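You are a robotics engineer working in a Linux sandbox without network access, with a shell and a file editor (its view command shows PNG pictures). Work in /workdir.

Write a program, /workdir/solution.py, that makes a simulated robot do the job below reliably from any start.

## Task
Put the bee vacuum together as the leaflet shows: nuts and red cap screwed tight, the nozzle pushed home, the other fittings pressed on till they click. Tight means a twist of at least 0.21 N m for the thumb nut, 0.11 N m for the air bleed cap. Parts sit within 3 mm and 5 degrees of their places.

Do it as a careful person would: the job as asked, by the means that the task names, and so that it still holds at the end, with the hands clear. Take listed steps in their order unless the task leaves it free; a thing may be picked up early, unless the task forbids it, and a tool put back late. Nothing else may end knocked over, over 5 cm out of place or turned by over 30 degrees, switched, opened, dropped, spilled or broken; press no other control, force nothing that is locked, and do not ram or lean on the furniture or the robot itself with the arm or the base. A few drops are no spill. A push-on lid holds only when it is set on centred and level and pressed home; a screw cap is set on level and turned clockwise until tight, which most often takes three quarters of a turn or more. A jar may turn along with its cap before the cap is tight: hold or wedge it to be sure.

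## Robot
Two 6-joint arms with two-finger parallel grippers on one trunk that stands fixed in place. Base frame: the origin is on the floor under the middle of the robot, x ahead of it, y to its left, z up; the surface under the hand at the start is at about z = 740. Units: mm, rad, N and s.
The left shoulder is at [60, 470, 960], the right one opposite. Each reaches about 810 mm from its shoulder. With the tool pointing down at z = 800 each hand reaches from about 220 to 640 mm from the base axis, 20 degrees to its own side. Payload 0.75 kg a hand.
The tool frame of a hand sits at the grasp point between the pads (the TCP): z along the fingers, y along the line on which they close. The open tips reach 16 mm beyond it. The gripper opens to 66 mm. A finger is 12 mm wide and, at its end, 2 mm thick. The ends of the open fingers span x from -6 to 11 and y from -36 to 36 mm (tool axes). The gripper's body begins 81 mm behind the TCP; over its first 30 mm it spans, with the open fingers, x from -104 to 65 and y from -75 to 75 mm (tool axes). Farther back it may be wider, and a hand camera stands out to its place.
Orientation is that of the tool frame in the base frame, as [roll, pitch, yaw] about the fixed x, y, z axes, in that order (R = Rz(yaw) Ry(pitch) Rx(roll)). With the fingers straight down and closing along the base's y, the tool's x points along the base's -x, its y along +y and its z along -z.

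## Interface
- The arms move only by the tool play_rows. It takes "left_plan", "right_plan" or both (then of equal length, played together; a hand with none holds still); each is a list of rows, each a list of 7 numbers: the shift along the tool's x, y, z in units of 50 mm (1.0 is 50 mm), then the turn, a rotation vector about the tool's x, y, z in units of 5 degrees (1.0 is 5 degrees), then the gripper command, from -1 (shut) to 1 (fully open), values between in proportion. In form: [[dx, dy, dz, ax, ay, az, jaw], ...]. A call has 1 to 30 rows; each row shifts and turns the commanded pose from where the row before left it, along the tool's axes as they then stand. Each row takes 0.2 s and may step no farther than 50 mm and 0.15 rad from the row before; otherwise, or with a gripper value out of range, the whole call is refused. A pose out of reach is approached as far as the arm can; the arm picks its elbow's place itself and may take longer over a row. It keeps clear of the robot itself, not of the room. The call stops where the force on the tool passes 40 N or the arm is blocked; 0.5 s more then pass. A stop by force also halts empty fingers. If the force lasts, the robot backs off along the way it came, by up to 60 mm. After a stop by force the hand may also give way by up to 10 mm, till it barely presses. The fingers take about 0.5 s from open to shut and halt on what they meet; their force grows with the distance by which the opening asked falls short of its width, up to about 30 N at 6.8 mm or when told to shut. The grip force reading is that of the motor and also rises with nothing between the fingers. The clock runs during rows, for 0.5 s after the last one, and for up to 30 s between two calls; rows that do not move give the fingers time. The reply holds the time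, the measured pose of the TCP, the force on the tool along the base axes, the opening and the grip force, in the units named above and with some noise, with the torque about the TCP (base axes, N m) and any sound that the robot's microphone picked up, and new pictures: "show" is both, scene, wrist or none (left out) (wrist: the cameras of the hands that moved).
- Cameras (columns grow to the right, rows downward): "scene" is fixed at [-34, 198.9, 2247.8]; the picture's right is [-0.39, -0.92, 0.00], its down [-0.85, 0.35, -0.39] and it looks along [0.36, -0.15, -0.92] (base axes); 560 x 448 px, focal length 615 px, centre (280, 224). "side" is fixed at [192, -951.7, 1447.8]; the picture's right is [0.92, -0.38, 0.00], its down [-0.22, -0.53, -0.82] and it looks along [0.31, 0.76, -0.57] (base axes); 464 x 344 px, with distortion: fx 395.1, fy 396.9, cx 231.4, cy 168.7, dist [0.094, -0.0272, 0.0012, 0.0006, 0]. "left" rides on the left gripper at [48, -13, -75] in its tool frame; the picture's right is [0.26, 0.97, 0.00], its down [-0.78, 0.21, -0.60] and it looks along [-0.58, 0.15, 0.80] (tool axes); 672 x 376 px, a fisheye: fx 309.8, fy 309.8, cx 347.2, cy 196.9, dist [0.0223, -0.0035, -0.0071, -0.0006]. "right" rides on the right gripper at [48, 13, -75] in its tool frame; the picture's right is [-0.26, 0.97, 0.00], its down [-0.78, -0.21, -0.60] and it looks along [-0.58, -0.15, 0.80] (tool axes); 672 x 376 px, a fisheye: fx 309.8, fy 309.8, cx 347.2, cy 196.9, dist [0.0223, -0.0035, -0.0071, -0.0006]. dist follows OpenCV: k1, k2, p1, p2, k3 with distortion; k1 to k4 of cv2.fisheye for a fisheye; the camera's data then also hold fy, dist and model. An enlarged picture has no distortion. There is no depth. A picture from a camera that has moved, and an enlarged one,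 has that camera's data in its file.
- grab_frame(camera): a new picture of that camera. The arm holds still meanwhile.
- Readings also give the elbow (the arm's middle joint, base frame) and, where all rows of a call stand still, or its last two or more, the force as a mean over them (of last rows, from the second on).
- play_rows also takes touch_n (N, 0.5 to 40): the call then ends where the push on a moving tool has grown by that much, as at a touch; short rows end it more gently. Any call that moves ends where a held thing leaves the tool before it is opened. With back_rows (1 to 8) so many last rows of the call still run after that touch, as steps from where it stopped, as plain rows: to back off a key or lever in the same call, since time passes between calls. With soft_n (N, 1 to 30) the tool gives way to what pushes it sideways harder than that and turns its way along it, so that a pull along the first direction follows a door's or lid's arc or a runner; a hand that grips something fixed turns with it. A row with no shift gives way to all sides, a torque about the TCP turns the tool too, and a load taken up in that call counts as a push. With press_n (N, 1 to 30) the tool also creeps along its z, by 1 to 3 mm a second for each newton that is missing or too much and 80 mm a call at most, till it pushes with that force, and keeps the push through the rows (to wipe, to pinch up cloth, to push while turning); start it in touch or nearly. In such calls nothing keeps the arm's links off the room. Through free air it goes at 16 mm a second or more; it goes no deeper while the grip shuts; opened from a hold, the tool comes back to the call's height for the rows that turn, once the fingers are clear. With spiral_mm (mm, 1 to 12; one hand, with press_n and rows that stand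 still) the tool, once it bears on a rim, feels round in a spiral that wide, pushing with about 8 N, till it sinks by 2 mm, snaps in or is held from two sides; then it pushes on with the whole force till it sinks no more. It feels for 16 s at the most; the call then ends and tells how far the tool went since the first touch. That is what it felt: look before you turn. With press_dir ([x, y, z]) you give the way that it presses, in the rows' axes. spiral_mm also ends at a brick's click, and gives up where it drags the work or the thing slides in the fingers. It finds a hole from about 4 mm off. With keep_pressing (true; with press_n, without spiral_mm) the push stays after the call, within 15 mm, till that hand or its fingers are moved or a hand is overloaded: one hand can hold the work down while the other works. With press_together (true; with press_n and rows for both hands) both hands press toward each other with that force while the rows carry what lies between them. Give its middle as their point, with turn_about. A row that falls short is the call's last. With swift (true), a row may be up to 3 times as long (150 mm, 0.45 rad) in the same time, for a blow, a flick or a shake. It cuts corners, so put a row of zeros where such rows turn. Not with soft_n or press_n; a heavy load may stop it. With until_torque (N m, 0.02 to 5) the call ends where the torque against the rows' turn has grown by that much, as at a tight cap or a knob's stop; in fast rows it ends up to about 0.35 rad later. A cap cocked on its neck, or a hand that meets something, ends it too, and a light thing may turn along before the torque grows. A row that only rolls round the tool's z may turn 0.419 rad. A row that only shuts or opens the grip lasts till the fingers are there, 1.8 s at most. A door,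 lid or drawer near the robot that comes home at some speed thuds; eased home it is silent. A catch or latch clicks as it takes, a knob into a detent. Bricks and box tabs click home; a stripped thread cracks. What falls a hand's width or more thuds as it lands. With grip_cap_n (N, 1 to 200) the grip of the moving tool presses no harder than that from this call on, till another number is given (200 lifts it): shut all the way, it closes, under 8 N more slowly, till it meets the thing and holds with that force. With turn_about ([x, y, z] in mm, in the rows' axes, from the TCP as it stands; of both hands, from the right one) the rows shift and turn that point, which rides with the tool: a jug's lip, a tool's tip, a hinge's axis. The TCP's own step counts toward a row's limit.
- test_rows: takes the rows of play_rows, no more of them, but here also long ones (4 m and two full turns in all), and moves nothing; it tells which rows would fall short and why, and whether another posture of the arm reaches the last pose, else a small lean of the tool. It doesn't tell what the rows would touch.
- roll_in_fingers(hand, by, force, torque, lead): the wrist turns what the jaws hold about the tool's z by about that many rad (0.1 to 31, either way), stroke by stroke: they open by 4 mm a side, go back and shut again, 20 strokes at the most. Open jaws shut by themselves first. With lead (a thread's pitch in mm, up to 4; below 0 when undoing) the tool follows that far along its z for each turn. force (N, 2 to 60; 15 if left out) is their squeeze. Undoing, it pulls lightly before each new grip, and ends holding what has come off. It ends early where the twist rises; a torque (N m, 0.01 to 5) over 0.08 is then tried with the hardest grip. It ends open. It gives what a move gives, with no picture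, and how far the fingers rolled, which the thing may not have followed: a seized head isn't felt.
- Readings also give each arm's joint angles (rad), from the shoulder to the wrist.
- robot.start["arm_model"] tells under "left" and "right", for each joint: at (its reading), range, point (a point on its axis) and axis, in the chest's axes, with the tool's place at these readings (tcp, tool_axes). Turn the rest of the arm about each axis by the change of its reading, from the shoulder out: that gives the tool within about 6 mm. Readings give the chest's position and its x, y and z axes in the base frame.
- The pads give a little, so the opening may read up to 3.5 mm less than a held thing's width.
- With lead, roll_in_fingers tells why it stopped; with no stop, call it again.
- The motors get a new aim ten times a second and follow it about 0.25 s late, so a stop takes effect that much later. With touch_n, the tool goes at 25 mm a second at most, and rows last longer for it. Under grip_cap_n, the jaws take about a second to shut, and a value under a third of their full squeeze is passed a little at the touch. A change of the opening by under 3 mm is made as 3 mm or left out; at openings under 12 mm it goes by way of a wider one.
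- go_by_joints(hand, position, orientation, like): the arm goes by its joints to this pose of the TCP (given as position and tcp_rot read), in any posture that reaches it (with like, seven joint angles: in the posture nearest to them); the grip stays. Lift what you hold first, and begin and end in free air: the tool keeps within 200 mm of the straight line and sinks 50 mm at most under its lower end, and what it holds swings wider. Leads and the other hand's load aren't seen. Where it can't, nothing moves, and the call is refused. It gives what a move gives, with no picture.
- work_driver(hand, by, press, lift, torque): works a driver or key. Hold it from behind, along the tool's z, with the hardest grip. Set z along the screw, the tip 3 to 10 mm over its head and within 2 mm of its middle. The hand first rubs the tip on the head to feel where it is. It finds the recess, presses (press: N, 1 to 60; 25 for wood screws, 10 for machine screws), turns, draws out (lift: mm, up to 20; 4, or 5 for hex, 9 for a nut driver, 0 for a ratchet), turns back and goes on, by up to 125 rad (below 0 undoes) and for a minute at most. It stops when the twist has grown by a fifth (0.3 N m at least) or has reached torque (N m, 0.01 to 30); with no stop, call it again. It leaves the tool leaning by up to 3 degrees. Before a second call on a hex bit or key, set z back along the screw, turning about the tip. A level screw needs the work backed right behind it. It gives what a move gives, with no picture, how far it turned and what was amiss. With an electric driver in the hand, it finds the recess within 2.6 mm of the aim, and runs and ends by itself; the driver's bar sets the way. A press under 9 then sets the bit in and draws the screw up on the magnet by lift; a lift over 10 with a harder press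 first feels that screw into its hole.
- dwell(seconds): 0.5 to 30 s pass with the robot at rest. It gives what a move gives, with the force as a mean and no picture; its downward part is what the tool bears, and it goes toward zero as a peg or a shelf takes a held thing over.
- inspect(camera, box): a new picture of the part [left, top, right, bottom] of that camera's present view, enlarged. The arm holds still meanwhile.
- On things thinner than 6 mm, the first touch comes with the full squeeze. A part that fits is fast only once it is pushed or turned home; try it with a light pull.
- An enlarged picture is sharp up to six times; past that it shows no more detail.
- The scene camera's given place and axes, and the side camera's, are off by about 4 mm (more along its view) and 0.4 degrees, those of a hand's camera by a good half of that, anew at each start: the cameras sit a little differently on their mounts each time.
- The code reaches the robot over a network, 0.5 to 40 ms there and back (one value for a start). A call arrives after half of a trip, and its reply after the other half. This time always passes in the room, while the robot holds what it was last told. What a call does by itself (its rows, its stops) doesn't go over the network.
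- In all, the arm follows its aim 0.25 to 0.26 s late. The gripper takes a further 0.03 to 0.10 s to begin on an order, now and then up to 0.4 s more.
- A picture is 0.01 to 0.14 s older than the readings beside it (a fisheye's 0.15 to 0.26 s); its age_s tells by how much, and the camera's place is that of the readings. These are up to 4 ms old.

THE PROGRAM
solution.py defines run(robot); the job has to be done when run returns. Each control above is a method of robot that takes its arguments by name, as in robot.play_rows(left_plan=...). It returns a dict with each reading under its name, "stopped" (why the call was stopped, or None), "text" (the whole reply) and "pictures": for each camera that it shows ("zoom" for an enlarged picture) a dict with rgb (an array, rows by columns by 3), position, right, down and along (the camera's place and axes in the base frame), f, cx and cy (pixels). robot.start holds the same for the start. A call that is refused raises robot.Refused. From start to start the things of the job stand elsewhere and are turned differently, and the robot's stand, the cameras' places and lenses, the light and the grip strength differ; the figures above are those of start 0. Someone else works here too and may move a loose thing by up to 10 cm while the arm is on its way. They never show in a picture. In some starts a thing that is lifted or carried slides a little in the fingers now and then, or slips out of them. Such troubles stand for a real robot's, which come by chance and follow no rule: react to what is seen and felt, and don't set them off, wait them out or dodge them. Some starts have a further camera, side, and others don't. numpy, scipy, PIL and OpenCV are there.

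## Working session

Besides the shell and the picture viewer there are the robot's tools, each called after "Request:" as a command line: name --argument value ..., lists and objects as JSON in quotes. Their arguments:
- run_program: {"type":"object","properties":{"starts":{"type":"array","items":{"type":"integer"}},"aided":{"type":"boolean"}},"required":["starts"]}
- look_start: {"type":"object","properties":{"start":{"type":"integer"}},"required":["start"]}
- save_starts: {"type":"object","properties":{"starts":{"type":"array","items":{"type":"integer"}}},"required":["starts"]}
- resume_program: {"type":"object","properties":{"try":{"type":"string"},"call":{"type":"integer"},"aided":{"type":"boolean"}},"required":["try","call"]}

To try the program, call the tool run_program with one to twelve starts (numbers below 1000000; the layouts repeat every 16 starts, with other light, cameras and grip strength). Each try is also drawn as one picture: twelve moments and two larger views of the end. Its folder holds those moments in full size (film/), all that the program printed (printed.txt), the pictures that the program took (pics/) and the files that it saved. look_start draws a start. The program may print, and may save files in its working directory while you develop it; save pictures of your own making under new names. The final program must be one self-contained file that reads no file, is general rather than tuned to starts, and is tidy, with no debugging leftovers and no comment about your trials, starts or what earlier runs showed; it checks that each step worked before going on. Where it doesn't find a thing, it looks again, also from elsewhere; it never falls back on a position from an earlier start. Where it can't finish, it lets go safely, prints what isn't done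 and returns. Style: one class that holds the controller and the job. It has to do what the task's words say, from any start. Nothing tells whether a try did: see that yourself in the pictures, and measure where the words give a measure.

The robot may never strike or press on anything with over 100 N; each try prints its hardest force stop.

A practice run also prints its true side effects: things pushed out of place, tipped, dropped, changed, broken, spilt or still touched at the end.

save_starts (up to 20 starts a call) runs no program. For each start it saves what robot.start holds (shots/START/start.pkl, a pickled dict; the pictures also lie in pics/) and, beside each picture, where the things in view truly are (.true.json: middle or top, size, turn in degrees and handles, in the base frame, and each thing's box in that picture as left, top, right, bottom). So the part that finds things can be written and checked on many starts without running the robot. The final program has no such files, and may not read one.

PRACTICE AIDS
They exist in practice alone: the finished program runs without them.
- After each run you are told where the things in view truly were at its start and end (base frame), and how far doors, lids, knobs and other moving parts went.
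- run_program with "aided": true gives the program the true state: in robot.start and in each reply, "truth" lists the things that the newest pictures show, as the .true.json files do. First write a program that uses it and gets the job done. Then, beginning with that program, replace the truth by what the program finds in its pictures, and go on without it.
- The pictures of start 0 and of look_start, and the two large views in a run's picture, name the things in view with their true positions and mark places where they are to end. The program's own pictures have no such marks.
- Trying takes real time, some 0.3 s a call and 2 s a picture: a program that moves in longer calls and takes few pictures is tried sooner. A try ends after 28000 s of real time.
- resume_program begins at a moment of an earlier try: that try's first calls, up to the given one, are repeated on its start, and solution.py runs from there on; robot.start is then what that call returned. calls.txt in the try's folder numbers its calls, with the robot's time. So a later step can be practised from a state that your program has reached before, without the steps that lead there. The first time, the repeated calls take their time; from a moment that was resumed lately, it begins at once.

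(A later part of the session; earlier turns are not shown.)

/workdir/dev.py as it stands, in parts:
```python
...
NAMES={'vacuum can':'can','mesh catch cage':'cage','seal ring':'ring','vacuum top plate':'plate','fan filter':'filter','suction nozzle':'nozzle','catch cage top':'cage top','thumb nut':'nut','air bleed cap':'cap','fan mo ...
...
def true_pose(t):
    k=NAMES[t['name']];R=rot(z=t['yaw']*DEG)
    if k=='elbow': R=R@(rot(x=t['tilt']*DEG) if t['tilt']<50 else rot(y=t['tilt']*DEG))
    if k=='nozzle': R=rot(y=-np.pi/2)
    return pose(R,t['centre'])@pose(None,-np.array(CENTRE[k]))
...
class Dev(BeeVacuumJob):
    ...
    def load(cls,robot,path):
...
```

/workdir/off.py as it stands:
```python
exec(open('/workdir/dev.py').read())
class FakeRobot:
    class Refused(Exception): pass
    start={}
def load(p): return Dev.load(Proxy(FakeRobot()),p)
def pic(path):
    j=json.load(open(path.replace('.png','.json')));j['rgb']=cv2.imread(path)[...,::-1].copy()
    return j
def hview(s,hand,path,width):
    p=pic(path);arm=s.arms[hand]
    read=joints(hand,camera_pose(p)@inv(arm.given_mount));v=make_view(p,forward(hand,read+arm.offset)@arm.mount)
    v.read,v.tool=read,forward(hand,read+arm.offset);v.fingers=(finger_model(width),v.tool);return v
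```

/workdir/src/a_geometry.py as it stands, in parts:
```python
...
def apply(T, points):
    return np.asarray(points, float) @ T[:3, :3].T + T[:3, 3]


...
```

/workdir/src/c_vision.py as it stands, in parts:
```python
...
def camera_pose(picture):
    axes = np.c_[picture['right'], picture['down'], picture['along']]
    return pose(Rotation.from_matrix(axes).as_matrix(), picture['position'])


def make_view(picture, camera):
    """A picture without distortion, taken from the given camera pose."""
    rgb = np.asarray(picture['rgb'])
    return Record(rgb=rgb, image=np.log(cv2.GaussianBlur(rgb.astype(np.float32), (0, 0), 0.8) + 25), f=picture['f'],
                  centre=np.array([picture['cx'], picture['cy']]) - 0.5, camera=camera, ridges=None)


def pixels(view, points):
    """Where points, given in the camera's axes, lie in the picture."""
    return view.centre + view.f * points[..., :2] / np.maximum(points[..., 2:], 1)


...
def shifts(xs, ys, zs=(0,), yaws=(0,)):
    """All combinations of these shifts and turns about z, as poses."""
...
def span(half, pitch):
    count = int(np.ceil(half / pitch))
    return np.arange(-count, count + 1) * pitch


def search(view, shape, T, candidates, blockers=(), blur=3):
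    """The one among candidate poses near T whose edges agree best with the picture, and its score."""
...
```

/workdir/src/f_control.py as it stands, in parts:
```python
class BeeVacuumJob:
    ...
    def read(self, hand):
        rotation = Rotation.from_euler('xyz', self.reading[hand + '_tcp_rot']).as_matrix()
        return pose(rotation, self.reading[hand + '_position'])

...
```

Request:
run_program --starts '[16,17,18,19,21,22,23,24,25,26,27,29]' --aided true

```text
start 16: the program ran to its end; ended at 17 s after 14 calls; force stops 0; side effects: none; picture: runs/055_start16/film.png
truly, at the start (base frame, mm): vacuum can middle [457.0, -60.0, 808.0], turned -169.0 degrees; mesh catch cage middle [682.0, 127.0, 790.0], turned 149.0 degrees; seal ring middle [367.0, 169.0, 744.0], turned -90.0 degrees; vacuum top plate middle [383.0, -322.0, 753.0], turned -87.0 degrees; fan filter middle [457.0, 312.0, 749.0], turned 53.0 degrees; suction nozzle middle [450.0, -484.0, 765.0], turned -90.0 degrees; catch cage top middle [644.0, 307.0, 751.0], turned 71.0 degrees; thumb nut middle [388.0, 314.0, 748.0], turned 174.0 degrees; thumb nut middle [397.0, 400.0, 748.0], turned 158.0 degrees; thumb nut middle [439.0, 467.0, 748.0], turned 8.0 degrees; air bleed cap middle [302.0, 358.0, 748.0], turned 124.0 degrees; fan motor middle [556.0, -244.0, 777.0], turned -42.0 degrees; exhaust muffler middle [572.0, -363.0, 753.0], turned -143.0 degrees; battery pack middle [627.0, 3.0, 765.0], turned 91.0 degrees; inlet elbow middle [656.0, -545.0, 761.0], turned -68.0 degrees
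truly, at the end (base frame, mm): vacuum can middle [457.0, -60.0, 808.0], turned -169.0 degrees; mesh catch cage middle [682.0, 127.0, 790.0], turned 149.0 degrees; seal ring middle [367.0, 169.0, 744.0], turned -90.0 degrees; vacuum top plate middle [383.0, -322.0, 753.0], turned -87.0 degrees; fan filter middle [457.0, 312.0, 749.0], turned 53.0 degrees; suction nozzle middle [450.0, -484.0, 765.0], turned -90.0 degrees; catch cage top middle [644.0, 307.0, 751.0], turned 71.0 degrees; thumb nut middle [388.0, 314.0, 748.0], turned 174.0 degrees; thumb nut middle [397.0, 400.0, 748.0], turned 158.0 degrees; thumb nut middle [439.0, 467.0, 748.0], turned 8.0 degrees; air bleed cap middle [302.0, 358.0, 748.0], turned 124.0 degrees; fan motor middle [556.0, -244.0, 777.0], turned -42.0 degrees; exhaust muffler middle [572.0, -363.0, 753.0], turned -143.0 degrees; battery pack middle [627.0, 3.0, 765.0], turned 91.0 degrees; inlet elbow middle [656.0, -545.0, 761.0], turned -68.0 degrees

start 17: the program ran to its end; ended at 16 s after 13 calls; force stops 0; side effects: none; picture: runs/055_start17/film.png
truly, at the start (base frame, mm): vacuum can middle [468.0, -159.0, 808.0], turned -88.0 degrees; mesh catch cage middle [671.0, -68.0, 790.0], turned 48.0 degrees; seal ring middle [368.0, 62.0, 744.0], turned -93.0 degrees; vacuum top plate middle [383.0, -423.0, 753.0], turned 77.0 degrees; fan filter middle [300.0, 205.0, 749.0], turned 29.0 degrees; suction nozzle middle [450.0, -584.0, 765.0], turned -90.0 degrees; catch cage top middle [583.0, 240.0, 751.0], turned 173.0 degrees; thumb nut middle [427.0, 193.0, 748.0], turned 115.0 degrees; thumb nut middle [385.0, 272.0, 748.0], turned 22.0 degrees; thumb nut middle [357.0, 336.0, 748.0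], turned 75.0 degrees; air bleed cap middle [666.0, 136.0, 748.0], turned -65.0 degrees; fan motor middle [575.0, -411.0, 777.0], turned 168.0 degrees; exhaust muffler middle [657.0, -499.0, 753.0], turned -7.0 degrees; battery pack middle [605.0, -671.0, 765.0], turned 29.0 degrees; inlet elbow middle [588.0, -316.0, 761.0], turned 117.0 degrees; bee vacuum leaflet middle [821.0, -440.0, 873.0], turned -85.0 degrees
truly, at the end (base frame, mm): vacuum can middle [468.0, -159.0, 808.0], turned -88.0 degrees; mesh catch cage middle [671.0, -68.0, 790.0], turned 48.0 degrees; seal ring middle [368.0, 62.0, 744.0], turned -93.0 degrees; vacuum top plate middle [383.0, -423.0, 753.0], turned 77.0 degrees; fan filter middle [300.0, 205.0, 749.0], turned 29.0 degrees; suction nozzle middle [450.0, -584.0, 765.0], turned -90.0 degrees; catch cage top middle [583.0, 240.0, 751.0], turned 173.0 degrees; thumb nut middle [427.0, 193.0, 748.0], turned 115.0 degrees; thumb nut middle [385.0, 272.0, 748.0], turned 22.0 degrees; thumb nut middle [357.0, 336.0, 748.0], turned 75.0 degrees; air bleed cap middle [666.0, 136.0, 748.0], turned -65.0 degrees; fan motor middle [575.0, -411.0, 777.0], turned 168.0 degrees; exhaust muffler middle [657.0, -499.0, 753.0], turned -7.0 degrees; battery pack middle [605.0, -671.0, 765.0], turned 29.0 degrees; inlet elbow middle [588.0, -316.0, 761.0], turned 117.0 degrees

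start 18: the program ran to its end; ended at 17 s after 14 calls; force stops 0; side effects: none; picture: runs/055_start18/film.png
truly, at the start (base frame, mm): vacuum can middle [484.0, 67.0, 808.0], turned -91.0 degrees; mesh catch cage middle [711.0, 279.0, 790.0], turned -89.0 degrees; seal ring middle [378.0, 313.0, 744.0], turned -82.0 degrees; vacuum top plate middle [403.0, -174.0, 753.0], turned -86.0 degrees; fan filter middle [435.0, 494.0, 749.0], turned 36.0 degrees; suction nozzle middle [450.0, -334.0, 765.0], turned -90.0 degrees; catch cage top middle [567.0, 405.0, 751.0], turned -101.0 degrees; thumb nut middle [562.0, 496.0, 748.0], turned 87.0 degrees; thumb nut middle [672.0, 461.0, 748.0], turned -142.0 degrees; thumb nut middle [545.0, 247.0, 748.0], turned -80.0 degrees; air bleed cap middle [379.0, 627.0, 748.0], turned 18.0 degrees; fan motor middle [658.0, 6.0, 777.0], turned -77.0 degrees; exhaust muffler middle [426.0, -436.0, 753.0], turned -81.0 degrees; battery pack middle [556.0, -247.0, 765.0], turned -176.0 degrees; inlet elbow middle [316.0, -424.0, 761.0], turned -89.0 degrees; bee vacuum leaflet middle [750.0, -273.0, 873.0], turned -80.0 degrees
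truly, at the end (base frame, mm): vacuum can middle [484.0, 67.0, 808.0], turned -91.0 degrees; mesh catch cage middle [711.0, 279.0, 790.0], turned -89.0 degrees; seal ring middle [378.0, 313.0, 744.0], turned -82.0 degrees; vacuum top plate middle [403.0, -174.0, 753.0], turned -86.0 degrees; fan filter middle [435.0, 494.0, 749.0], turned 36.0 degrees; suction nozzle middle [450.0, -334.0, 765.0], turned -90.0 degrees; catch cage top middle [567.0, 405.0, 751.0], turned -101.0 degrees; thumb nut middle [562.0, 496.0, 748.0], turned 87.0 degrees; thumb nut middle [672.0, 461.0, 748.0], turned -142.0 degrees; thumb nut middle [545.0, 247.0, 748.0], turned -80.0 degrees; air bleed cap middle [379.0, 627.0, 748.0], turned 18.0 degrees; fan motor middle [658.0, 6.0, 777.0], turned -77.0 degrees; exhaust muffler middle [426.0, -436.0, 753.0], turned -81.0 degrees; battery pack middle [556.0, -247.0, 765.0], turned -176.0 degrees; inlet elbow middle [316.0, -424.0, 761.0], turned -89.0 degrees; honeycomb pack middle [400.0, -860.0, 753.0], turned -86.0 degrees

start 19: the program ran to its end; ended at 17 s after 14 calls; force stops 0; side effects: none; picture: runs/055_start19/film.png
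truly, at the start (base frame, mm): vacuum can middle [483.0, -210.0, 808.0], turned -90.0 degrees; mesh catch cage middle [626.0, -26.0, 790.0], turned -9.0 degrees; seal ring middle [409.0, 13.0, 744.0], turned -96.0 degrees; vacuum top plate middle [379.0, -470.0, 753.0], turned 93.0 degrees; fan filter middle [426.0, 331.0, 749.0], turned 5.0 degrees; suction nozzle middle [450.0, -634.0, 765.0], turned -90.0 degrees; catch cage top middle [582.0, 177.0, 751.0], turned 160.0 degrees; thumb nut middle [409.0, 184.0, 748.0], turned 47.0 degrees; thumb nut middle [321.0, 214.0, 748.0], turned -137.0 degrees; thumb nut middle [307.0, 272.0, 748.0], turned -3.0 degrees; air bleed cap middle [479.0, 174.0, 748.0], turned 9.0 degrees; fan motor middle [314.0, -644.0, 777.0], turned -18.0 degrees; exhaust muffler middle [655.0, -177.0, 753.0], turned 57.0 degrees; battery pack middle [412.0, -764.0, 765.0], turned 144.0 degrees; inlet elbow middle [628.0, -546.0, 761.0], turned 101.0 degrees
truly, at the end (base frame, mm): vacuum can middle [483.0, -210.0, 808.0], turned -90.0 degrees; mesh catch cage middle [626.0, -26.0, 790.0], turned -9.0 degrees; seal ring middle [409.0, 13.0, 744.0], turned -96.0 degrees; vacuum top plate middle [379.0, -470.0, 753.0], turned 93.0 degrees; fan filter middle [426.0, 331.0, 749.0], turned 5.0 degrees; suction nozzle middle [450.0, -634.0, 765.0], turned -90.0 degrees; catch cage top middle [582.0, 177.0, 751.0], turned 160.0 degrees; thumb nut middle [409.0, 184.0, 748.0], turned 47.0 degrees; thumb nut middle [321.0, 214.0, 748.0], turned -137.0 degrees; thumb nut middle [307.0, 272.0, 748.0], turned -3.0 degrees; air bleed cap middle [479.0, 174.0, 748.0], turned 9.0 degrees; fan motor middle [314.0, -644.0, 777.0], turned -18.0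 degrees; exhaust muffler middle [655.0, -177.0, 753.0], turned 57.0 degrees; battery pack middle [412.0, -764.0, 765.0], turned 144.0 degrees; inlet elbow middle [628.0, -546.0, 761.0], turned 101.0 degrees

start 21: the program ran to its end; ended at 16 s after 14 calls; force stops 0; side effects: none; picture: runs/055_start21/film.png
truly, at the start (base frame, mm): vacuum can middle [441.0, 139.0, 808.0], turned -89.0 degrees; mesh catch cage middle [489.0, 317.0, 790.0], turned -89.0 degrees; seal ring middle [326.0, 364.0, 744.0], turned -3.0 degrees; vacuum top plate middle [404.0, -108.0, 753.0], turned 6.0 degrees; fan filter middle [395.0, 588.0, 749.0], turned -158.0 degrees; suction nozzle middle [400.0, -284.0, 765.0], turned -90.0 degrees; catch cage top middle [638.0, 438.0, 751.0], turned -59.0 degrees; thumb nut middle [440.0, 513.0, 748.0], turned 3.0 degrees; thumb nut middle [615.0, 224.0, 748.0], turned 99.0 degrees; thumb nut middle [242.0, 170.0, 748.0], turned -84.0 degrees; air bleed cap middle [531.0, 672.0, 748.0], turned -39.0 degrees; fan motor middle [638.0, 118.0, 777.0], turned 76.0 degrees; exhaust muffler middle [427.0, -416.0, 753.0], turned 130.0 degrees; battery pack middle [573.0, -90.0, 765.0], turned 178.0 degrees; inlet elbow middle [557.0, -377.0, 761.0], turned 55.0 degrees
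truly, at the end (base frame, mm): vacuum can middle [441.0, 139.0, 808.0], turned -89.0 degrees; mesh catch cage middle [489.0, 317.0, 790.0], turned -89.0 degrees; seal ring middle [326.0, 364.0, 744.0], turned -3.0 degrees; vacuum top plate middle [404.0, -108.0, 753.0], turned 6.0 degrees; fan filter middle [395.0, 588.0, 749.0], turned -158.0 degrees; suction nozzle middle [400.0, -284.0, 765.0], turned -90.0 degrees; catch cage top middle [638.0, 438.0, 751.0], turned -59.0 degrees; thumb nut middle [440.0, 513.0, 748.0], turned 3.0 degrees; thumb nut middle [615.0, 224.0, 748.0], turned 99.0 degrees; thumb nut middle [242.0, 170.0, 748.0], turned -84.0 degrees; air bleed cap middle [531.0, 672.0, 748.0], turned -39.0 degrees; fan motor middle [638.0, 118.0, 777.0], turned 76.0 degrees; exhaust muffler middle [427.0, -416.0, 753.0], turned 130.0 degrees; battery pack middle [573.0, -90.0, 765.0], turned 178.0 degrees; inlet elbow middle [557.0, -377.0, 761.0], turned 55.0 degrees; honeycomb pack middle [350.0, -810.0, 753.0], turned -86.0 degrees

start 22: the program ran to its end; ended at 16 s after 14 calls; force stops 0; side effects: none; picture: runs/055_start22/film.png
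truly, at the start (base frame, mm): vacuum can middle [472.0, 0.0, 808.0], turned 92.0 degrees; mesh catch cage middle [429.0, 201.0, 790.0], turned -70.0 degrees; seal ring middle [255.0, 203.0, 744.0], turned -172.0 degrees; vacuum top plate middle [291.0, -288.0, 753.0], turned -89.0 degrees; fan filter middle [307.0, 335.0, 749.0], turned -96.0 degrees; suction nozzle middle [350.0, -434.0, 765.0], turned -90.0 degrees; catch cage top middle [574.0, 350.0, 751.0], turned 57.0 degrees; thumb nut middle [292.0, -5.0, 748.0], turned 57.0 degrees; thumb nut middle [369.0, 402.0, 748.0], turned 30.0 degrees; thumb nut middle [365.0, 352.0, 748.0], turned 97.0 degrees; air bleed cap middle [432.0, 411.0, 748.0], turned 140.0 degrees; fan motor middle [473.0, -287.0, 777.0], turned -133.0 degrees; exhaust muffler middle [461.0, -199.0, 753.0], turned -5.0 degrees; battery pack middle [553.0, -339.0, 765.0], turned -65.0 degrees; inlet elbow middle [476.0, -566.0, 761.0], turned -46.0 degrees
truly, at the end (base frame, mm): vacuum can middle [472.0, 0.0, 808.0], turned 92.0 degrees; mesh catch cage middle [429.0, 201.0, 790.0], turned -70.0 degrees; seal ring middle [255.0, 203.0, 744.0], turned -172.0 degrees; vacuum top plate middle [291.0, -288.0, 753.0], turned -89.0 degrees; fan filter middle [307.0, 335.0, 749.0], turned -96.0 degrees; suction nozzle middle [350.0, -434.0, 765.0], turned -90.0 degrees; catch cage top middle [574.0, 350.0, 751.0], turned 57.0 degrees; thumb nut middle [292.0, -5.0, 748.0], turned 57.0 degrees; thumb nut middle [369.0, 402.0, 748.0], turned 30.0 degrees; thumb nut middle [365.0, 352.0, 748.0], turned 97.0 degrees; air bleed cap middle [432.0, 411.0, 748.0], turned 140.0 degrees; fan motor middle [473.0, -287.0, 777.0], turned -133.0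 degrees; exhaust muffler middle [461.0, -199.0, 753.0], turned -5.0 degrees; battery pack middle [553.0, -339.0, 765.0], turned -65.0 degrees; inlet elbow middle [476.0, -566.0, 761.0], turned -46.0 degrees; honeycomb pack middle [300.0, -960.0, 753.0], turned -86.0 degrees

start 23: the program ran to its end; ended at 17 s after 14 calls; force stops 0; side effects: none; picture: runs/055_start23/film.png
truly, at the start (base frame, mm): vacuum can middle [387.0, -129.0, 808.0], turned -86.0 degrees; mesh catch cage middle [519.0, 62.0, 790.0], turned -98.0 degrees; seal ring middle [329.0, 141.0, 744.0], turned -86.0 degrees; vacuum top plate middle [334.0, -382.0, 753.0], turned -91.0 degrees; fan filter middle [303.0, 422.0, 749.0], turned 35.0 degrees; suction nozzle middle [400.0, -534.0, 765.0], turned -90.0 degrees; catch cage top middle [647.0, 229.0, 751.0], turned -21.0 degrees; thumb nut middle [345.0, 316.0, 748.0], turned -141.0 degrees; thumb nut middle [399.0, 261.0, 748.0], turned 79.0 degrees; thumb nut middle [501.0, 362.0, 748.0], turned -95.0 degrees; air bleed cap middle [370.0, 381.0, 748.0], turned -101.0 degrees; fan motor middle [568.0, -144.0, 777.0], turned -136.0 degrees; exhaust muffler middle [574.0, -251.0, 753.0], turned 120.0 degrees; battery pack middle [648.0, -222.0, 765.0], turned 15.0 degrees; inlet elbow middle [617.0, -601.0, 761.0], turned -23.0 degrees
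truly, at the end (base frame, mm): vacuum can middle [387.0, -129.0, 808.0], turned -86.0 degrees; mesh catch cage middle [519.0, 62.0, 790.0], turned -98.0 degrees; seal ring middle [329.0, 141.0, 744.0], turned -86.0 degrees; vacuum top plate middle [334.0, -382.0, 753.0], turned -91.0 degrees; fan filter middle [303.0, 422.0, 749.0], turned 35.0 degrees; suction nozzle middle [400.0, -534.0, 765.0], turned -90.0 degrees; catch cage top middle [647.0, 229.0, 751.0], turned -21.0 degrees; thumb nut middle [345.0, 316.0, 748.0], turned -141.0 degrees; thumb nut middle [399.0, 261.0, 748.0], turned 79.0 degrees; thumb nut middle [501.0, 362.0, 748.0], turned -95.0 degrees; air bleed cap middle [370.0, 381.0, 748.0], turned -101.0 degrees; fan motor middle [568.0, -144.0, 777.0], turned -136.0 degrees; exhaust muffler middle [574.0, -251.0, 753.0], turned 120.0 degrees; battery pack middle [648.0, -222.0, 765.0], turned 15.0 degrees; inlet elbow middle [617.0, -601.0, 761.0], turned -23.0 degrees

start 24: the program ran to its end; ended at 17 s after 14 calls; force stops 0; side effects: none; picture: runs/055_start24/film.png
truly, at the start (base frame, mm): vacuum can middle [465.0, -160.0, 808.0], turned -87.0 degrees; mesh catch cage middle [689.0, -37.0, 790.0], turned -8.0 degrees; seal ring middle [387.0, 74.0, 744.0], turned -92.0 degrees; vacuum top plate middle [412.0, -395.0, 753.0], turned 3.0 degrees; fan filter middle [384.0, 215.0, 749.0], turned 120.0 degrees; suction nozzle middle [450.0, -584.0, 765.0], turned -90.0 degrees; catch cage top middle [571.0, 206.0, 751.0], turned -107.0 degrees; thumb nut middle [476.0, 266.0, 748.0], turned 93.0 degrees; thumb nut middle [373.0, 340.0, 748.0], turned 153.0 degrees; thumb nut middle [598.0, 380.0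, 748.0], turned 34.0 degrees; air bleed cap middle [540.0, 96.0, 748.0], turned -154.0 degrees; fan motor middle [311.0, -198.0, 777.0], turned 152.0 degrees; exhaust muffler middle [631.0, -364.0, 753.0], turned -10.0 degrees; battery pack middle [357.0, -550.0, 765.0], turned -168.0 degrees; inlet elbow middle [476.0, -694.0, 761.0], turned 102.0 degrees
truly, at the end (base frame, mm): vacuum can middle [465.0, -160.0, 808.0], turned -87.0 degrees; mesh catch cage middle [689.0, -37.0, 790.0], turned -8.0 degrees; seal ring middle [387.0, 74.0, 744.0], turned -92.0 degrees; vacuum top plate middle [412.0, -395.0, 753.0], turned 3.0 degrees; fan filter middle [384.0, 215.0, 749.0], turned 120.0 degrees; suction nozzle middle [450.0, -584.0, 765.0], turned -90.0 degrees; catch cage top middle [571.0, 206.0, 751.0], turned -107.0 degrees; thumb nut middle [476.0, 266.0, 748.0], turned 93.0 degrees; thumb nut middle [373.0, 340.0, 748.0], turned 153.0 degrees; thumb nut middle [598.0, 380.0, 748.0], turned 34.0 degrees; air bleed cap middle [540.0, 96.0, 748.0], turned -154.0 degrees; fan motor middle [311.0, -198.0, 777.0], turned 152.0 degrees; exhaust muffler middle [631.0, -364.0, 753.0], turned -10.0 degrees; battery pack middle [357.0, -550.0, 765.0], turned -168.0 degrees; inlet elbow middle [476.0, -694.0, 761.0], turned 102.0 degrees

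start 25: the program ran to its end; ended at 16 s after 14 calls; force stops 0; side effects: none; picture: runs/055_start25/film.png
truly, at the start (base frame, mm): vacuum can middle [452.0, 141.0, 808.0], turned -88.0 degrees; mesh catch cage middle [402.0, 536.0, 790.0], turned -98.0 degrees; seal ring middle [399.0, 355.0, 744.0], turned -86.0 degrees; vacuum top plate middle [413.0, -103.0, 753.0], turned 101.0 degrees; fan filter middle [278.0, 495.0, 749.0], turned 77.0 degrees; suction nozzle middle [400.0, -284.0, 765.0], turned -90.0 degrees; catch cage top middle [675.0, 400.0, 751.0], turned -175.0 degrees; thumb nut middle [249.0, 319.0, 748.0], turned -134.0 degrees; thumb nut middle [558.0, 599.0, 748.0], turned -166.0 degrees; thumb nut middle [544.0, 315.0, 748.0], turned -15.0 degrees; air bleed cap middle [427.0, 674.0, 748.0], turned -132.0 degrees; fan motor middle [669.0, 284.0, 777.0], turned 85.0 degrees; exhaust muffler middle [288.0, -322.0, 753.0], turned 4.0 degrees; battery pack middle [595.0, 137.0, 765.0], turned 150.0 degrees; inlet elbow middle [548.0, -291.0, 757.0], turned 28.0 degrees
truly, at the end (base frame, mm): vacuum can middle [452.0, 141.0, 808.0], turned -88.0 degrees; mesh catch cage middle [402.0, 536.0, 790.0], turned -98.0 degrees; seal ring middle [399.0, 355.0, 744.0], turned -86.0 degrees; vacuum top plate middle [413.0, -103.0, 753.0], turned 101.0 degrees; fan filter middle [278.0, 495.0, 749.0], turned 77.0 degrees; suction nozzle middle [400.0, -284.0, 765.0], turned -90.0 degrees; catch cage top middle [675.0, 400.0, 751.0], turned -175.0 degrees; thumb nut middle [249.0, 319.0, 748.0], turned -134.0 degrees; thumb nut middle [558.0, 599.0, 748.0], turned -166.0 degrees; thumb nut middle [544.0, 315.0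, 748.0], turned -15.0 degrees; air bleed cap middle [427.0, 674.0, 748.0], turned -132.0 degrees; fan motor middle [669.0, 284.0, 777.0], turned 85.0 degrees; exhaust muffler middle [288.0, -322.0, 753.0], turned 4.0 degrees; battery pack middle [595.0, 137.0, 765.0], turned 150.0 degrees; inlet elbow middle [548.0, -291.0, 757.0], turned 28.0 degrees; honeycomb pack middle [350.0, -810.0, 753.0], turned -86.0 degrees

start 26: the program ran to its end; ended at 17 s after 14 calls; force stops 0; side effects: none; picture: runs/055_start26/film.png
truly, at the start (base frame, mm): vacuum can middle [433.0, -60.0, 808.0], turned -90.0 degrees; mesh catch cage middle [637.0, 90.0, 790.0], turned -167.0 degrees; seal ring middle [399.0, 171.0, 744.0], turned -95.0 degrees; vacuum top plate middle [379.0, -298.0, 753.0], turned -96.0 degrees; fan filter middle [634.0, 236.0, 749.0], turned -31.0 degrees; suction nozzle middle [400.0, -484.0, 765.0], turned -90.0 degrees; catch cage top middle [540.0, 340.0, 751.0], turned -176.0 degrees; thumb nut middle [371.0, 313.0, 748.0], turned -179.0 degrees; thumb nut middle [272.0, -18.0, 748.0], turned -101.0 degrees; thumb nut middle [316.0, 412.0, 748.0], turned 120.0 degrees; air bleed cap middle [253.0, 250.0, 748.0], turned 50.0 degrees; fan motor middle [591.0, -277.0, 777.0], turned -1.0 degrees; exhaust muffler middle [568.0, -589.0, 753.0], turned 161.0 degrees; battery pack middle [580.0, -75.0, 765.0], turned 47.0 degrees; inlet elbow middle [528.0, -479.0, 769.0], turned -95.0 degrees
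truly, at the end (base frame, mm): vacuum can middle [433.0, -60.0, 808.0], turned -90.0 degrees; mesh catch cage middle [637.0, 90.0, 790.0], turned -167.0 degrees; seal ring middle [399.0, 171.0, 744.0], turned -95.0 degrees; vacuum top plate middle [379.0, -298.0, 753.0], turned -96.0 degrees; fan filter middle [634.0, 236.0, 749.0], turned -31.0 degrees; suction nozzle middle [400.0, -484.0, 765.0], turned -90.0 degrees; catch cage top middle [540.0, 340.0, 751.0], turned -176.0 degrees; thumb nut middle [371.0, 313.0, 748.0], turned -179.0 degrees; thumb nut middle [272.0, -18.0, 748.0], turned -101.0 degrees; thumb nut middle [316.0, 412.0, 748.0], turned 120.0 degrees; air bleed cap middle [253.0, 250.0, 748.0], turned 50.0 degrees; fan motor middle [591.0, -277.0, 777.0], turned -1.0 degrees; exhaust muffler middle [568.0, -589.0, 753.0], turned 161.0 degrees; battery pack middle [580.0, -75.0, 765.0], turned 47.0 degrees; inlet elbow middle [528.0, -479.0, 769.0], turned -95.0 degrees

start 27: the program ran to its end; ended at 17 s after 14 calls; force stops 0; side effects: none; picture: runs/055_start27/film.png
truly, at the start (base frame, mm): vacuum can middle [435.0, 29.0, 808.0], turned -172.0 degrees; mesh catch cage middle [747.0, 196.0, 790.0], turned 134.0 degrees; seal ring middle [374.0, 255.0, 744.0], turned -90.0 degrees; vacuum top plate middle [427.0, -216.0, 753.0], turned -97.0 degrees; fan filter middle [478.0, 542.0, 749.0], turned -29.0 degrees; suction nozzle middle [450.0, -384.0, 765.0], turned -90.0 degrees; catch cage top middle [549.0, 295.0, 751.0], turned -53.0 degrees; thumb nut middle [354.0, 397.0, 748.0], turned 78.0 degrees; thumb nut middle [673.0, 333.0, 748.0], turned -24.0 degrees; thumb nut middle [421.0, 465.0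, 748.0], turned -58.0 degrees; air bleed cap middle [536.0, 404.0, 748.0], turned 15.0 degrees; fan motor middle [650.0, 62.0, 777.0], turned -155.0 degrees; exhaust muffler middle [583.0, -135.0, 753.0], turned 4.0 degrees; battery pack middle [404.0, -451.0, 765.0], turned 171.0 degrees; inlet elbow middle [534.0, -479.0, 761.0], turned 87.0 degrees
truly, at the end (base frame, mm): vacuum can middle [435.0, 29.0, 808.0], turned -172.0 degrees; mesh catch cage middle [747.0, 196.0, 790.0], turned 134.0 degrees; seal ring middle [374.0, 255.0, 744.0], turned -90.0 degrees; vacuum top plate middle [427.0, -216.0, 753.0], turned -97.0 degrees; fan filter middle [478.0, 542.0, 749.0], turned -29.0 degrees; suction nozzle middle [450.0, -384.0, 765.0], turned -90.0 degrees; catch cage top middle [549.0, 295.0, 751.0], turned -53.0 degrees; thumb nut middle [354.0, 397.0, 748.0], turned 78.0 degrees; thumb nut middle [673.0, 333.0, 748.0], turned -24.0 degrees; thumb nut middle [421.0, 465.0, 748.0], turned -58.0 degrees; air bleed cap middle [536.0, 404.0, 748.0], turned 15.0 degrees; fan motor middle [650.0, 62.0, 777.0], turned -155.0 degrees; exhaust muffler middle [583.0, -135.0, 753.0], turned 4.0 degrees; battery pack middle [404.0, -451.0, 765.0], turned 171.0 degrees; inlet elbow middle [534.0, -479.0, 761.0], turned 87.0 degrees; honeycomb pack middle [400.0, -910.0, 753.0], turned -86.0 degrees

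start 29: the program ran to its end; ended at 17 s after 14 calls; force stops 0; side effects: none; picture: runs/055_start29/film.png
truly, at the start (base frame, mm): vacuum can middle [409.0, -70.0, 808.0], turned -69.0 degrees; mesh catch cage middle [629.0, 52.0, 790.0], turned -113.0 degrees; seal ring middle [324.0, 178.0, 744.0], turned -81.0 degrees; vacuum top plate middle [347.0, -331.0, 753.0], turned -5.0 degrees; fan filter middle [526.0, 351.0, 749.0], turned -157.0 degrees; suction nozzle middle [400.0, -484.0, 765.0], turned -90.0 degrees; catch cage top middle [613.0, 198.0, 751.0], turned -73.0 degrees; thumb nut middle [243.0, -64.0, 748.0], turned 130.0 degrees; thumb nut middle [454.0, 201.0, 748.0], turned -158.0 degrees; thumb nut middle [448.0, 405.0, 748.0], turned 73.0 degrees; air bleed cap middle [354.0, 332.0, 748.0], turned 166.0 degrees; fan motor middle [590.0, -111.0, 777.0], turned 145.0 degrees; exhaust muffler middle [558.0, -356.0, 753.0], turned 136.0 degrees; battery pack middle [324.0, -618.0, 765.0], turned 14.0 degrees; inlet elbow middle [551.0, -233.0, 757.0], turned 121.0 degrees
truly, at the end (base frame, mm): vacuum can middle [409.0, -70.0, 808.0], turned -69.0 degrees; mesh catch cage middle [629.0, 52.0, 790.0], turned -113.0 degrees; seal ring middle [324.0, 178.0, 744.0], turned -81.0 degrees; vacuum top plate middle [347.0, -331.0, 753.0], turned -5.0 degrees; fan filter middle [526.0, 351.0, 749.0], turned -157.0 degrees; suction nozzle middle [400.0, -484.0, 765.0], turned -90.0 degrees; catch cage top middle [613.0, 198.0, 751.0], turned -73.0 degrees; thumb nut middle [243.0, -64.0, 748.0], turned 130.0 degrees; thumb nut middle [454.0, 201.0, 748.0], turned -158.0 degrees; thumb nut middle [448.0, 405.0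, 748.0], turned 73.0 degrees; air bleed cap middle [354.0, 332.0, 748.0], turned 166.0 degrees; fan motor middle [590.0, -111.0, 777.0], turned 145.0 degrees; exhaust muffler middle [558.0, -356.0, 753.0], turned 136.0 degrees; battery pack middle [324.0, -618.0, 765.0], turned 14.0 degrees; inlet elbow middle [551.0, -233.0, 757.0], turned 121.0 degrees
```

```bash
cd /workdir; python - <<'EOF'
import pickle,glob,cv2,numpy as np
fs=sorted(glob.glob('runs/055_*/surv.pkl'));ims=[]
for f in fs:
    w,t,tr=pickle.load(open(f,'rb'));im=w['rgb'][...,::-1].copy();cv2.putText(im,f.split('/')[1],(3,14),0,.5,(0,255,255),1);ims.append(im)
print({k:v for k,v in w.items() if k!='rgb'});print([(p['rgb'].shape,p['f'],p['cx'],p['cy'],p['along']) for p in t[:2]])
cv2.imwrite('v/m.png',cv2.resize(np.vstack([np.hstack(ims[i:i+4]) for i in (0,4,8)]),None,fx=.88,fy=.88,interpolation=cv2.INTER_AREA))
EOF
```

```text
{'position': array([ 168.4,  142.5, 1892.1]), 'right': array([-0.6245, -0.781 ,  0.    ]), 'down': array([-0.7395,  0.5913, -0.3217]), 'along': array([ 0.2512, -0.2009, -0.9468]), 'f': 479.0, 'cx': 280.0, 'cy': 224.0, 'age_s': 0.116}
[((448, 560, 3), 1426.7, 834.0, 667.2, array([ 0.2512, -0.2009, -0.9468])), ((448, 560, 3), 1426.7, 280.0, 667.2, array([ 0.2512, -0.2009, -0.9468]))]
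```

View /workdir/v/m.png

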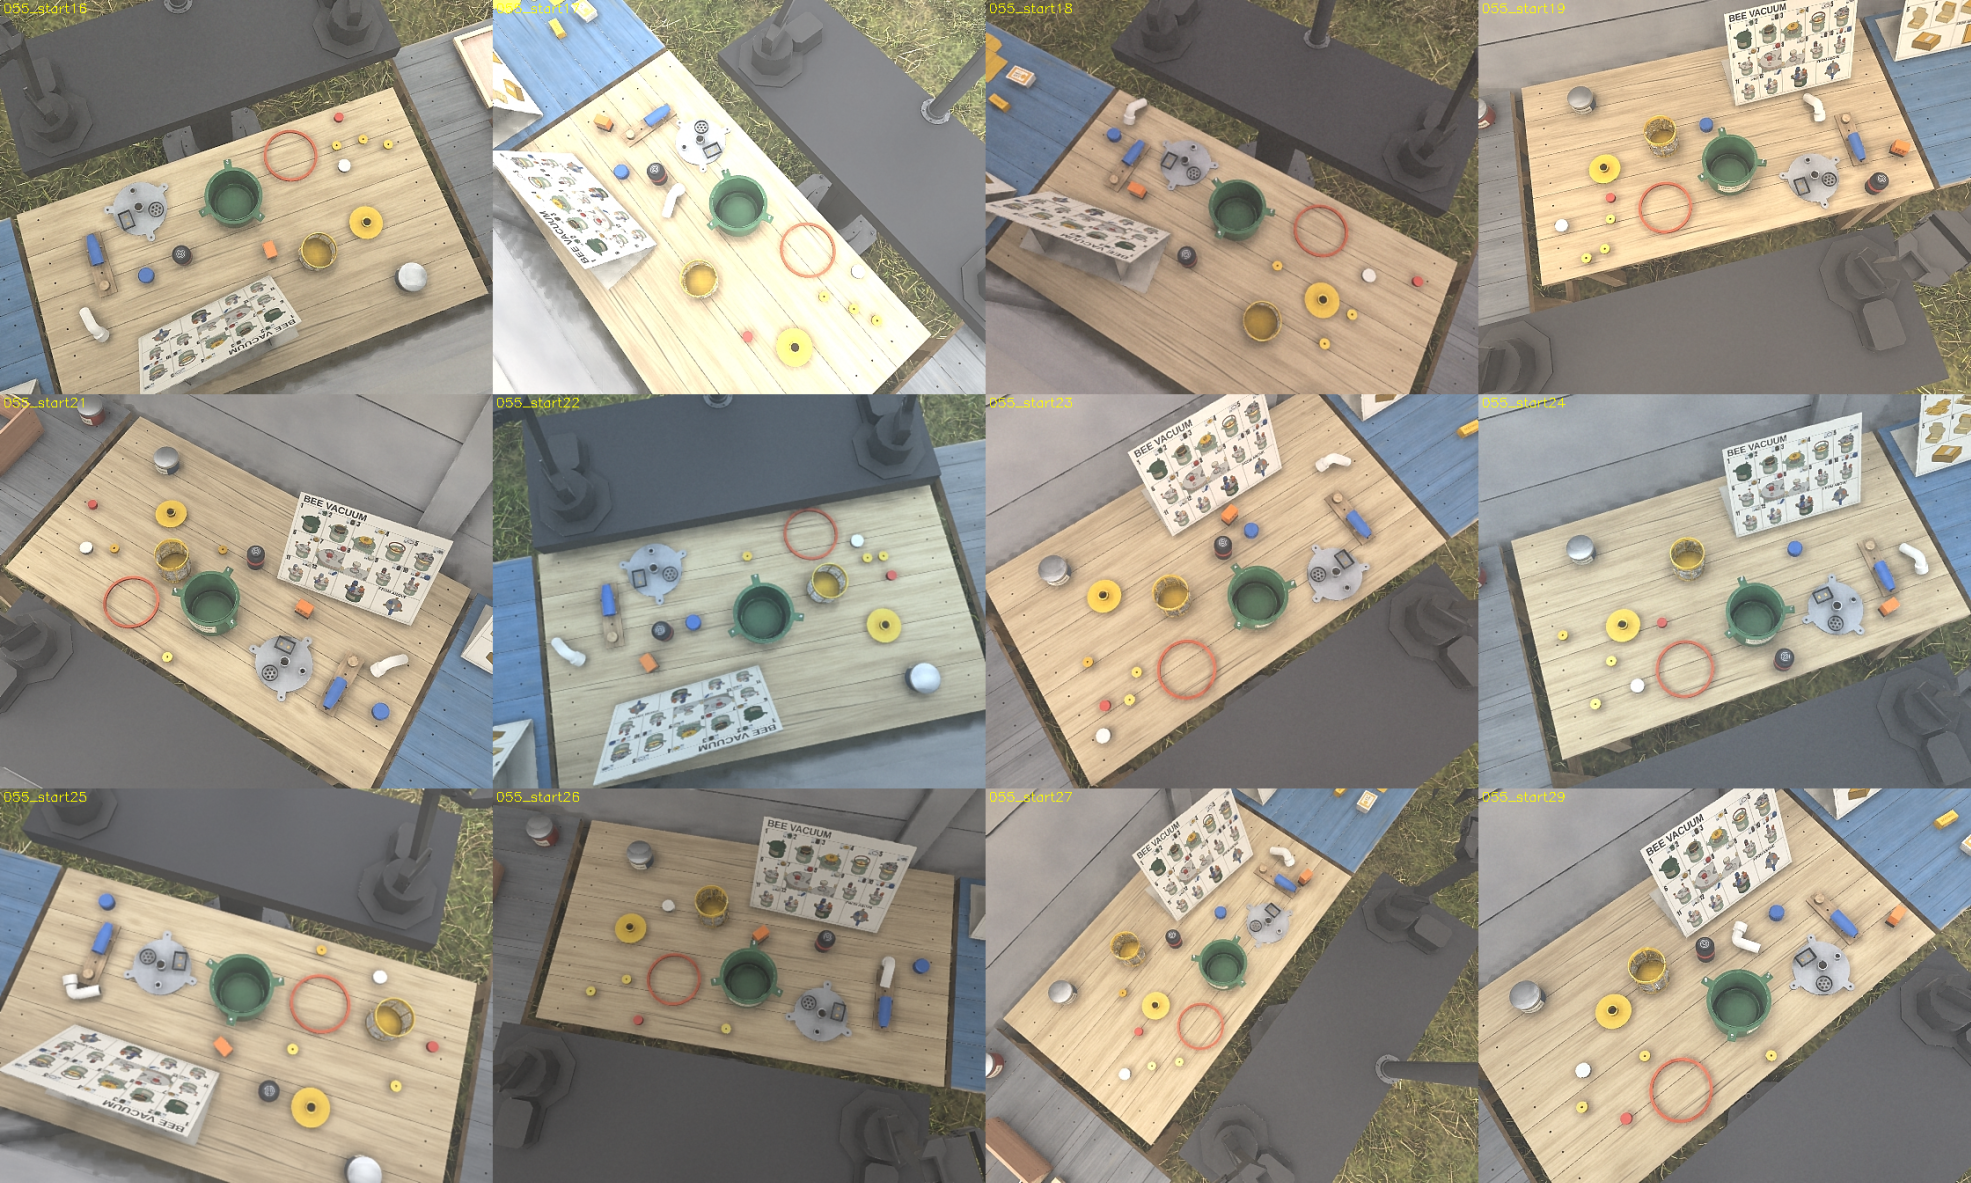

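```bash
cd /workdir
cat > sv.py <<'EOF'
exec(open('/workdir/off.py').read())
def stitched(f):
    w,tiles,truth=pickle.load(open(f,'rb'));H,W=w['rgb'].shape[:2];rgb=np.zeros((3*H,3*W,3),np.uint8)
    for p in tiles:
        k=3*w['f']/p['f'];M=np.array([[k,0,3*w['cx']-.5-k*(p['cx']-.5)],[0,k,3*w['cy']-.5-k*(p['cy']-.5)]])
        cv2.warpAffine(p['rgb'],M,(3*W,3*H),rgb,cv2.INTER_LINEAR,cv2.BORDER_TRANSPARENT)
    return make_view({'rgb':rgb,'f':3*w['f'],'cx':3*w['cx'],'cy':3*w['cy']},camera_pose(w)),truth
FILES=sorted(glob.glob('/workdir/runs/055_*/surv.pkl'))
EOF
cat > /tmp/c.py <<'EOF'
exec(open('/workdir/sv.py').read())
SPOT={'can':(30,0,5),'plate':(-40,-30,6),'cage':(20,0,3),'cage top':(32,0,9),'ring':(79.5,0,8),'nut':(8,0,16),'cap':(0,0,16),'filter':(0,0,18),'motor':(22,0,64),'battery':(0,0,49),'muffler':(0,0,26),'nozzle':(0,0,35),'elbow':(0,-40,55)}
out={};tabs=[]
for f in FILES:
    v,truth=stitched(f);g=np.array([(x,y,740) for x in range(320,620,10) for y in range(-300,300,10)],float);uv=pixels(v,apply(inv(v.camera),g)).astype(int)
    wood=np.median(v.image[uv[:,1],uv[:,0]],0);print(f[-16:-9],np.exp(wood)-25,end=' ');offs=[]
    for t in truth:
        if t['name'] not in NAMES: continue
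        k=NAMES[t['name']];T=true_pose(t);b=t.get('box')
        if k in('can',):
            mv=shifts(span(30,3),span(30,3));T2,_=search(v,SHAPES[k],T,mv@T,(),3);off=T2[:3,3]-T[:3,3];print('off',off)
    for t in truth:
        if t['name'] not in NAMES: continue
        k=NAMES[t['name']];T=true_pose(t);u=pixels(v,apply(inv(v.camera),apply(T,SPOT[k])+off)).astype(int)
        c=np.median(v.image[u[1]-2:u[1]+3,u[0]-2:u[0]+3].reshape(-1,3),0)-wood;out.setdefault(k,[]).append((c[0]-c[1],c[2]-c[1],c.mean()))
for k,c in out.items():
    c=np.array(c);print('%-9s'%k,'a',np.percentile(c[:,0],[0,10,50,90,100]),'b',np.percentile(c[:,1],[0,10,50,90,100]),'l',np.percentile(c[:,2],[0,10,50,90,100]))
v,_=stitched(FILES[1]);cv2.imwrite('v/a.png',v.rgb[100:1344,:1560,::-1])
EOF
python /tmp/c.py
```

```text
start16 [239.43 219.62 180.25] off [-6.  9.  0.]
start17 [254.58 254.44 221.51] off [3. 6. 0.]
start18 [204.17 177.48 148.27] off [ 0. -3.  0.]
start19 [232.93 199.15 156.52] off [3. 3. 0.]
start21 [183.18 166.79 141.02] off [ 0. -3.  0.]
start22 [192.65 195.7  178.87] off [ 9. -6.  0.]
start23 [196.98 170.56 140.34] off [-6. -6.  0.]
start24 [201.12 189.99 164.05] off [0. 0. 0.]
start25 [224.69 208.41 179.75] off [3. 3. 0.]
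start26 [139.38 124.39 103.36] off [0. 6. 0.]
start27 [208.46 187.49 152.97] off [9. 0. 0.]
start29 [207.13 186.94 155.09] off [-6. -9.  0.]
can       a [-0.31 -0.3  -0.29 -0.25 -0.22] b [-0.04 -0.03 -0.01  0.02  0.02] l [-0.49 -0.48 -0.46 -0.42 -0.41]
cage      a [-0.03 -0.01  0.06  0.09  0.13] b [-0.46 -0.41 -0.36  0.02  0.06] l [-0.31 -0.3  -0.21 -0.08 -0.03]
ring      a [0.29 0.33 0.39 0.42 0.43] b [-0.07 -0.04 -0.02 -0.01  0.  ] l [-0.43 -0.21 -0.17 -0.15 -0.14]
plate     a [-0.11 -0.11 -0.09 -0.08 -0.  ] b [0.12 0.15 0.17 0.19 0.19] l [0.04 0.04 0.11 0.12 0.16]
filter    a [-0.14 -0.12 -0.08 -0.05  0.  ] b [0.09 0.11 0.13 0.17 0.21] l [0.04 0.17 0.27 0.35 0.36]
nozzle    a [-0.33 -0.32 -0.31 -0.28 -0.24] b [0.34 0.44 0.49 0.49 0.51] l [-0.19 -0.19 -0.17 -0.12 -0.08]
cage top  a [-0.07  0.    0.04  0.07  0.08] b [-0.52 -0.49 -0.45 -0.39 -0.25] l [-0.09 -0.08 -0.02  0.02  0.04]
nut       a [-0.14 -0.1  -0.    0.08  0.13] b [-0.47 -0.45 -0.39 -0.3  -0.18] l [-0.16 -0.1   0.04  0.14  0.17]
cap       a [0.41 0.42 0.48 0.5  0.51] b [0.07 0.07 0.09 0.1  0.11] l [-0.26 -0.25 -0.18 -0.15 -0.14]
motor     a [-0.1  -0.09 -0.08 -0.05 -0.01] b [0.1  0.13 0.16 0.17 0.17] l [-0.66 -0.63 -0.59 -0.5  -0.41]
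muffler   a [-0.33 -0.33 -0.32 -0.31 -0.25] b [0.41 0.47 0.5  0.5  0.51] l [-0.29 -0.27 -0.22 -0.14 -0.12]
battery   a [0.12 0.13 0.31 0.34 0.34] b [-0.28 -0.26 -0.22 -0.16 -0.14] l [-0.22 -0.17 -0.08 -0.05 -0.04]
elbow     a [-0.09 -0.08 -0.07 -0.05 -0.  ] b [0.1  0.11 0.12 0.14 0.17] l [0.04 0.14 0.22 0.32 0.34]
```

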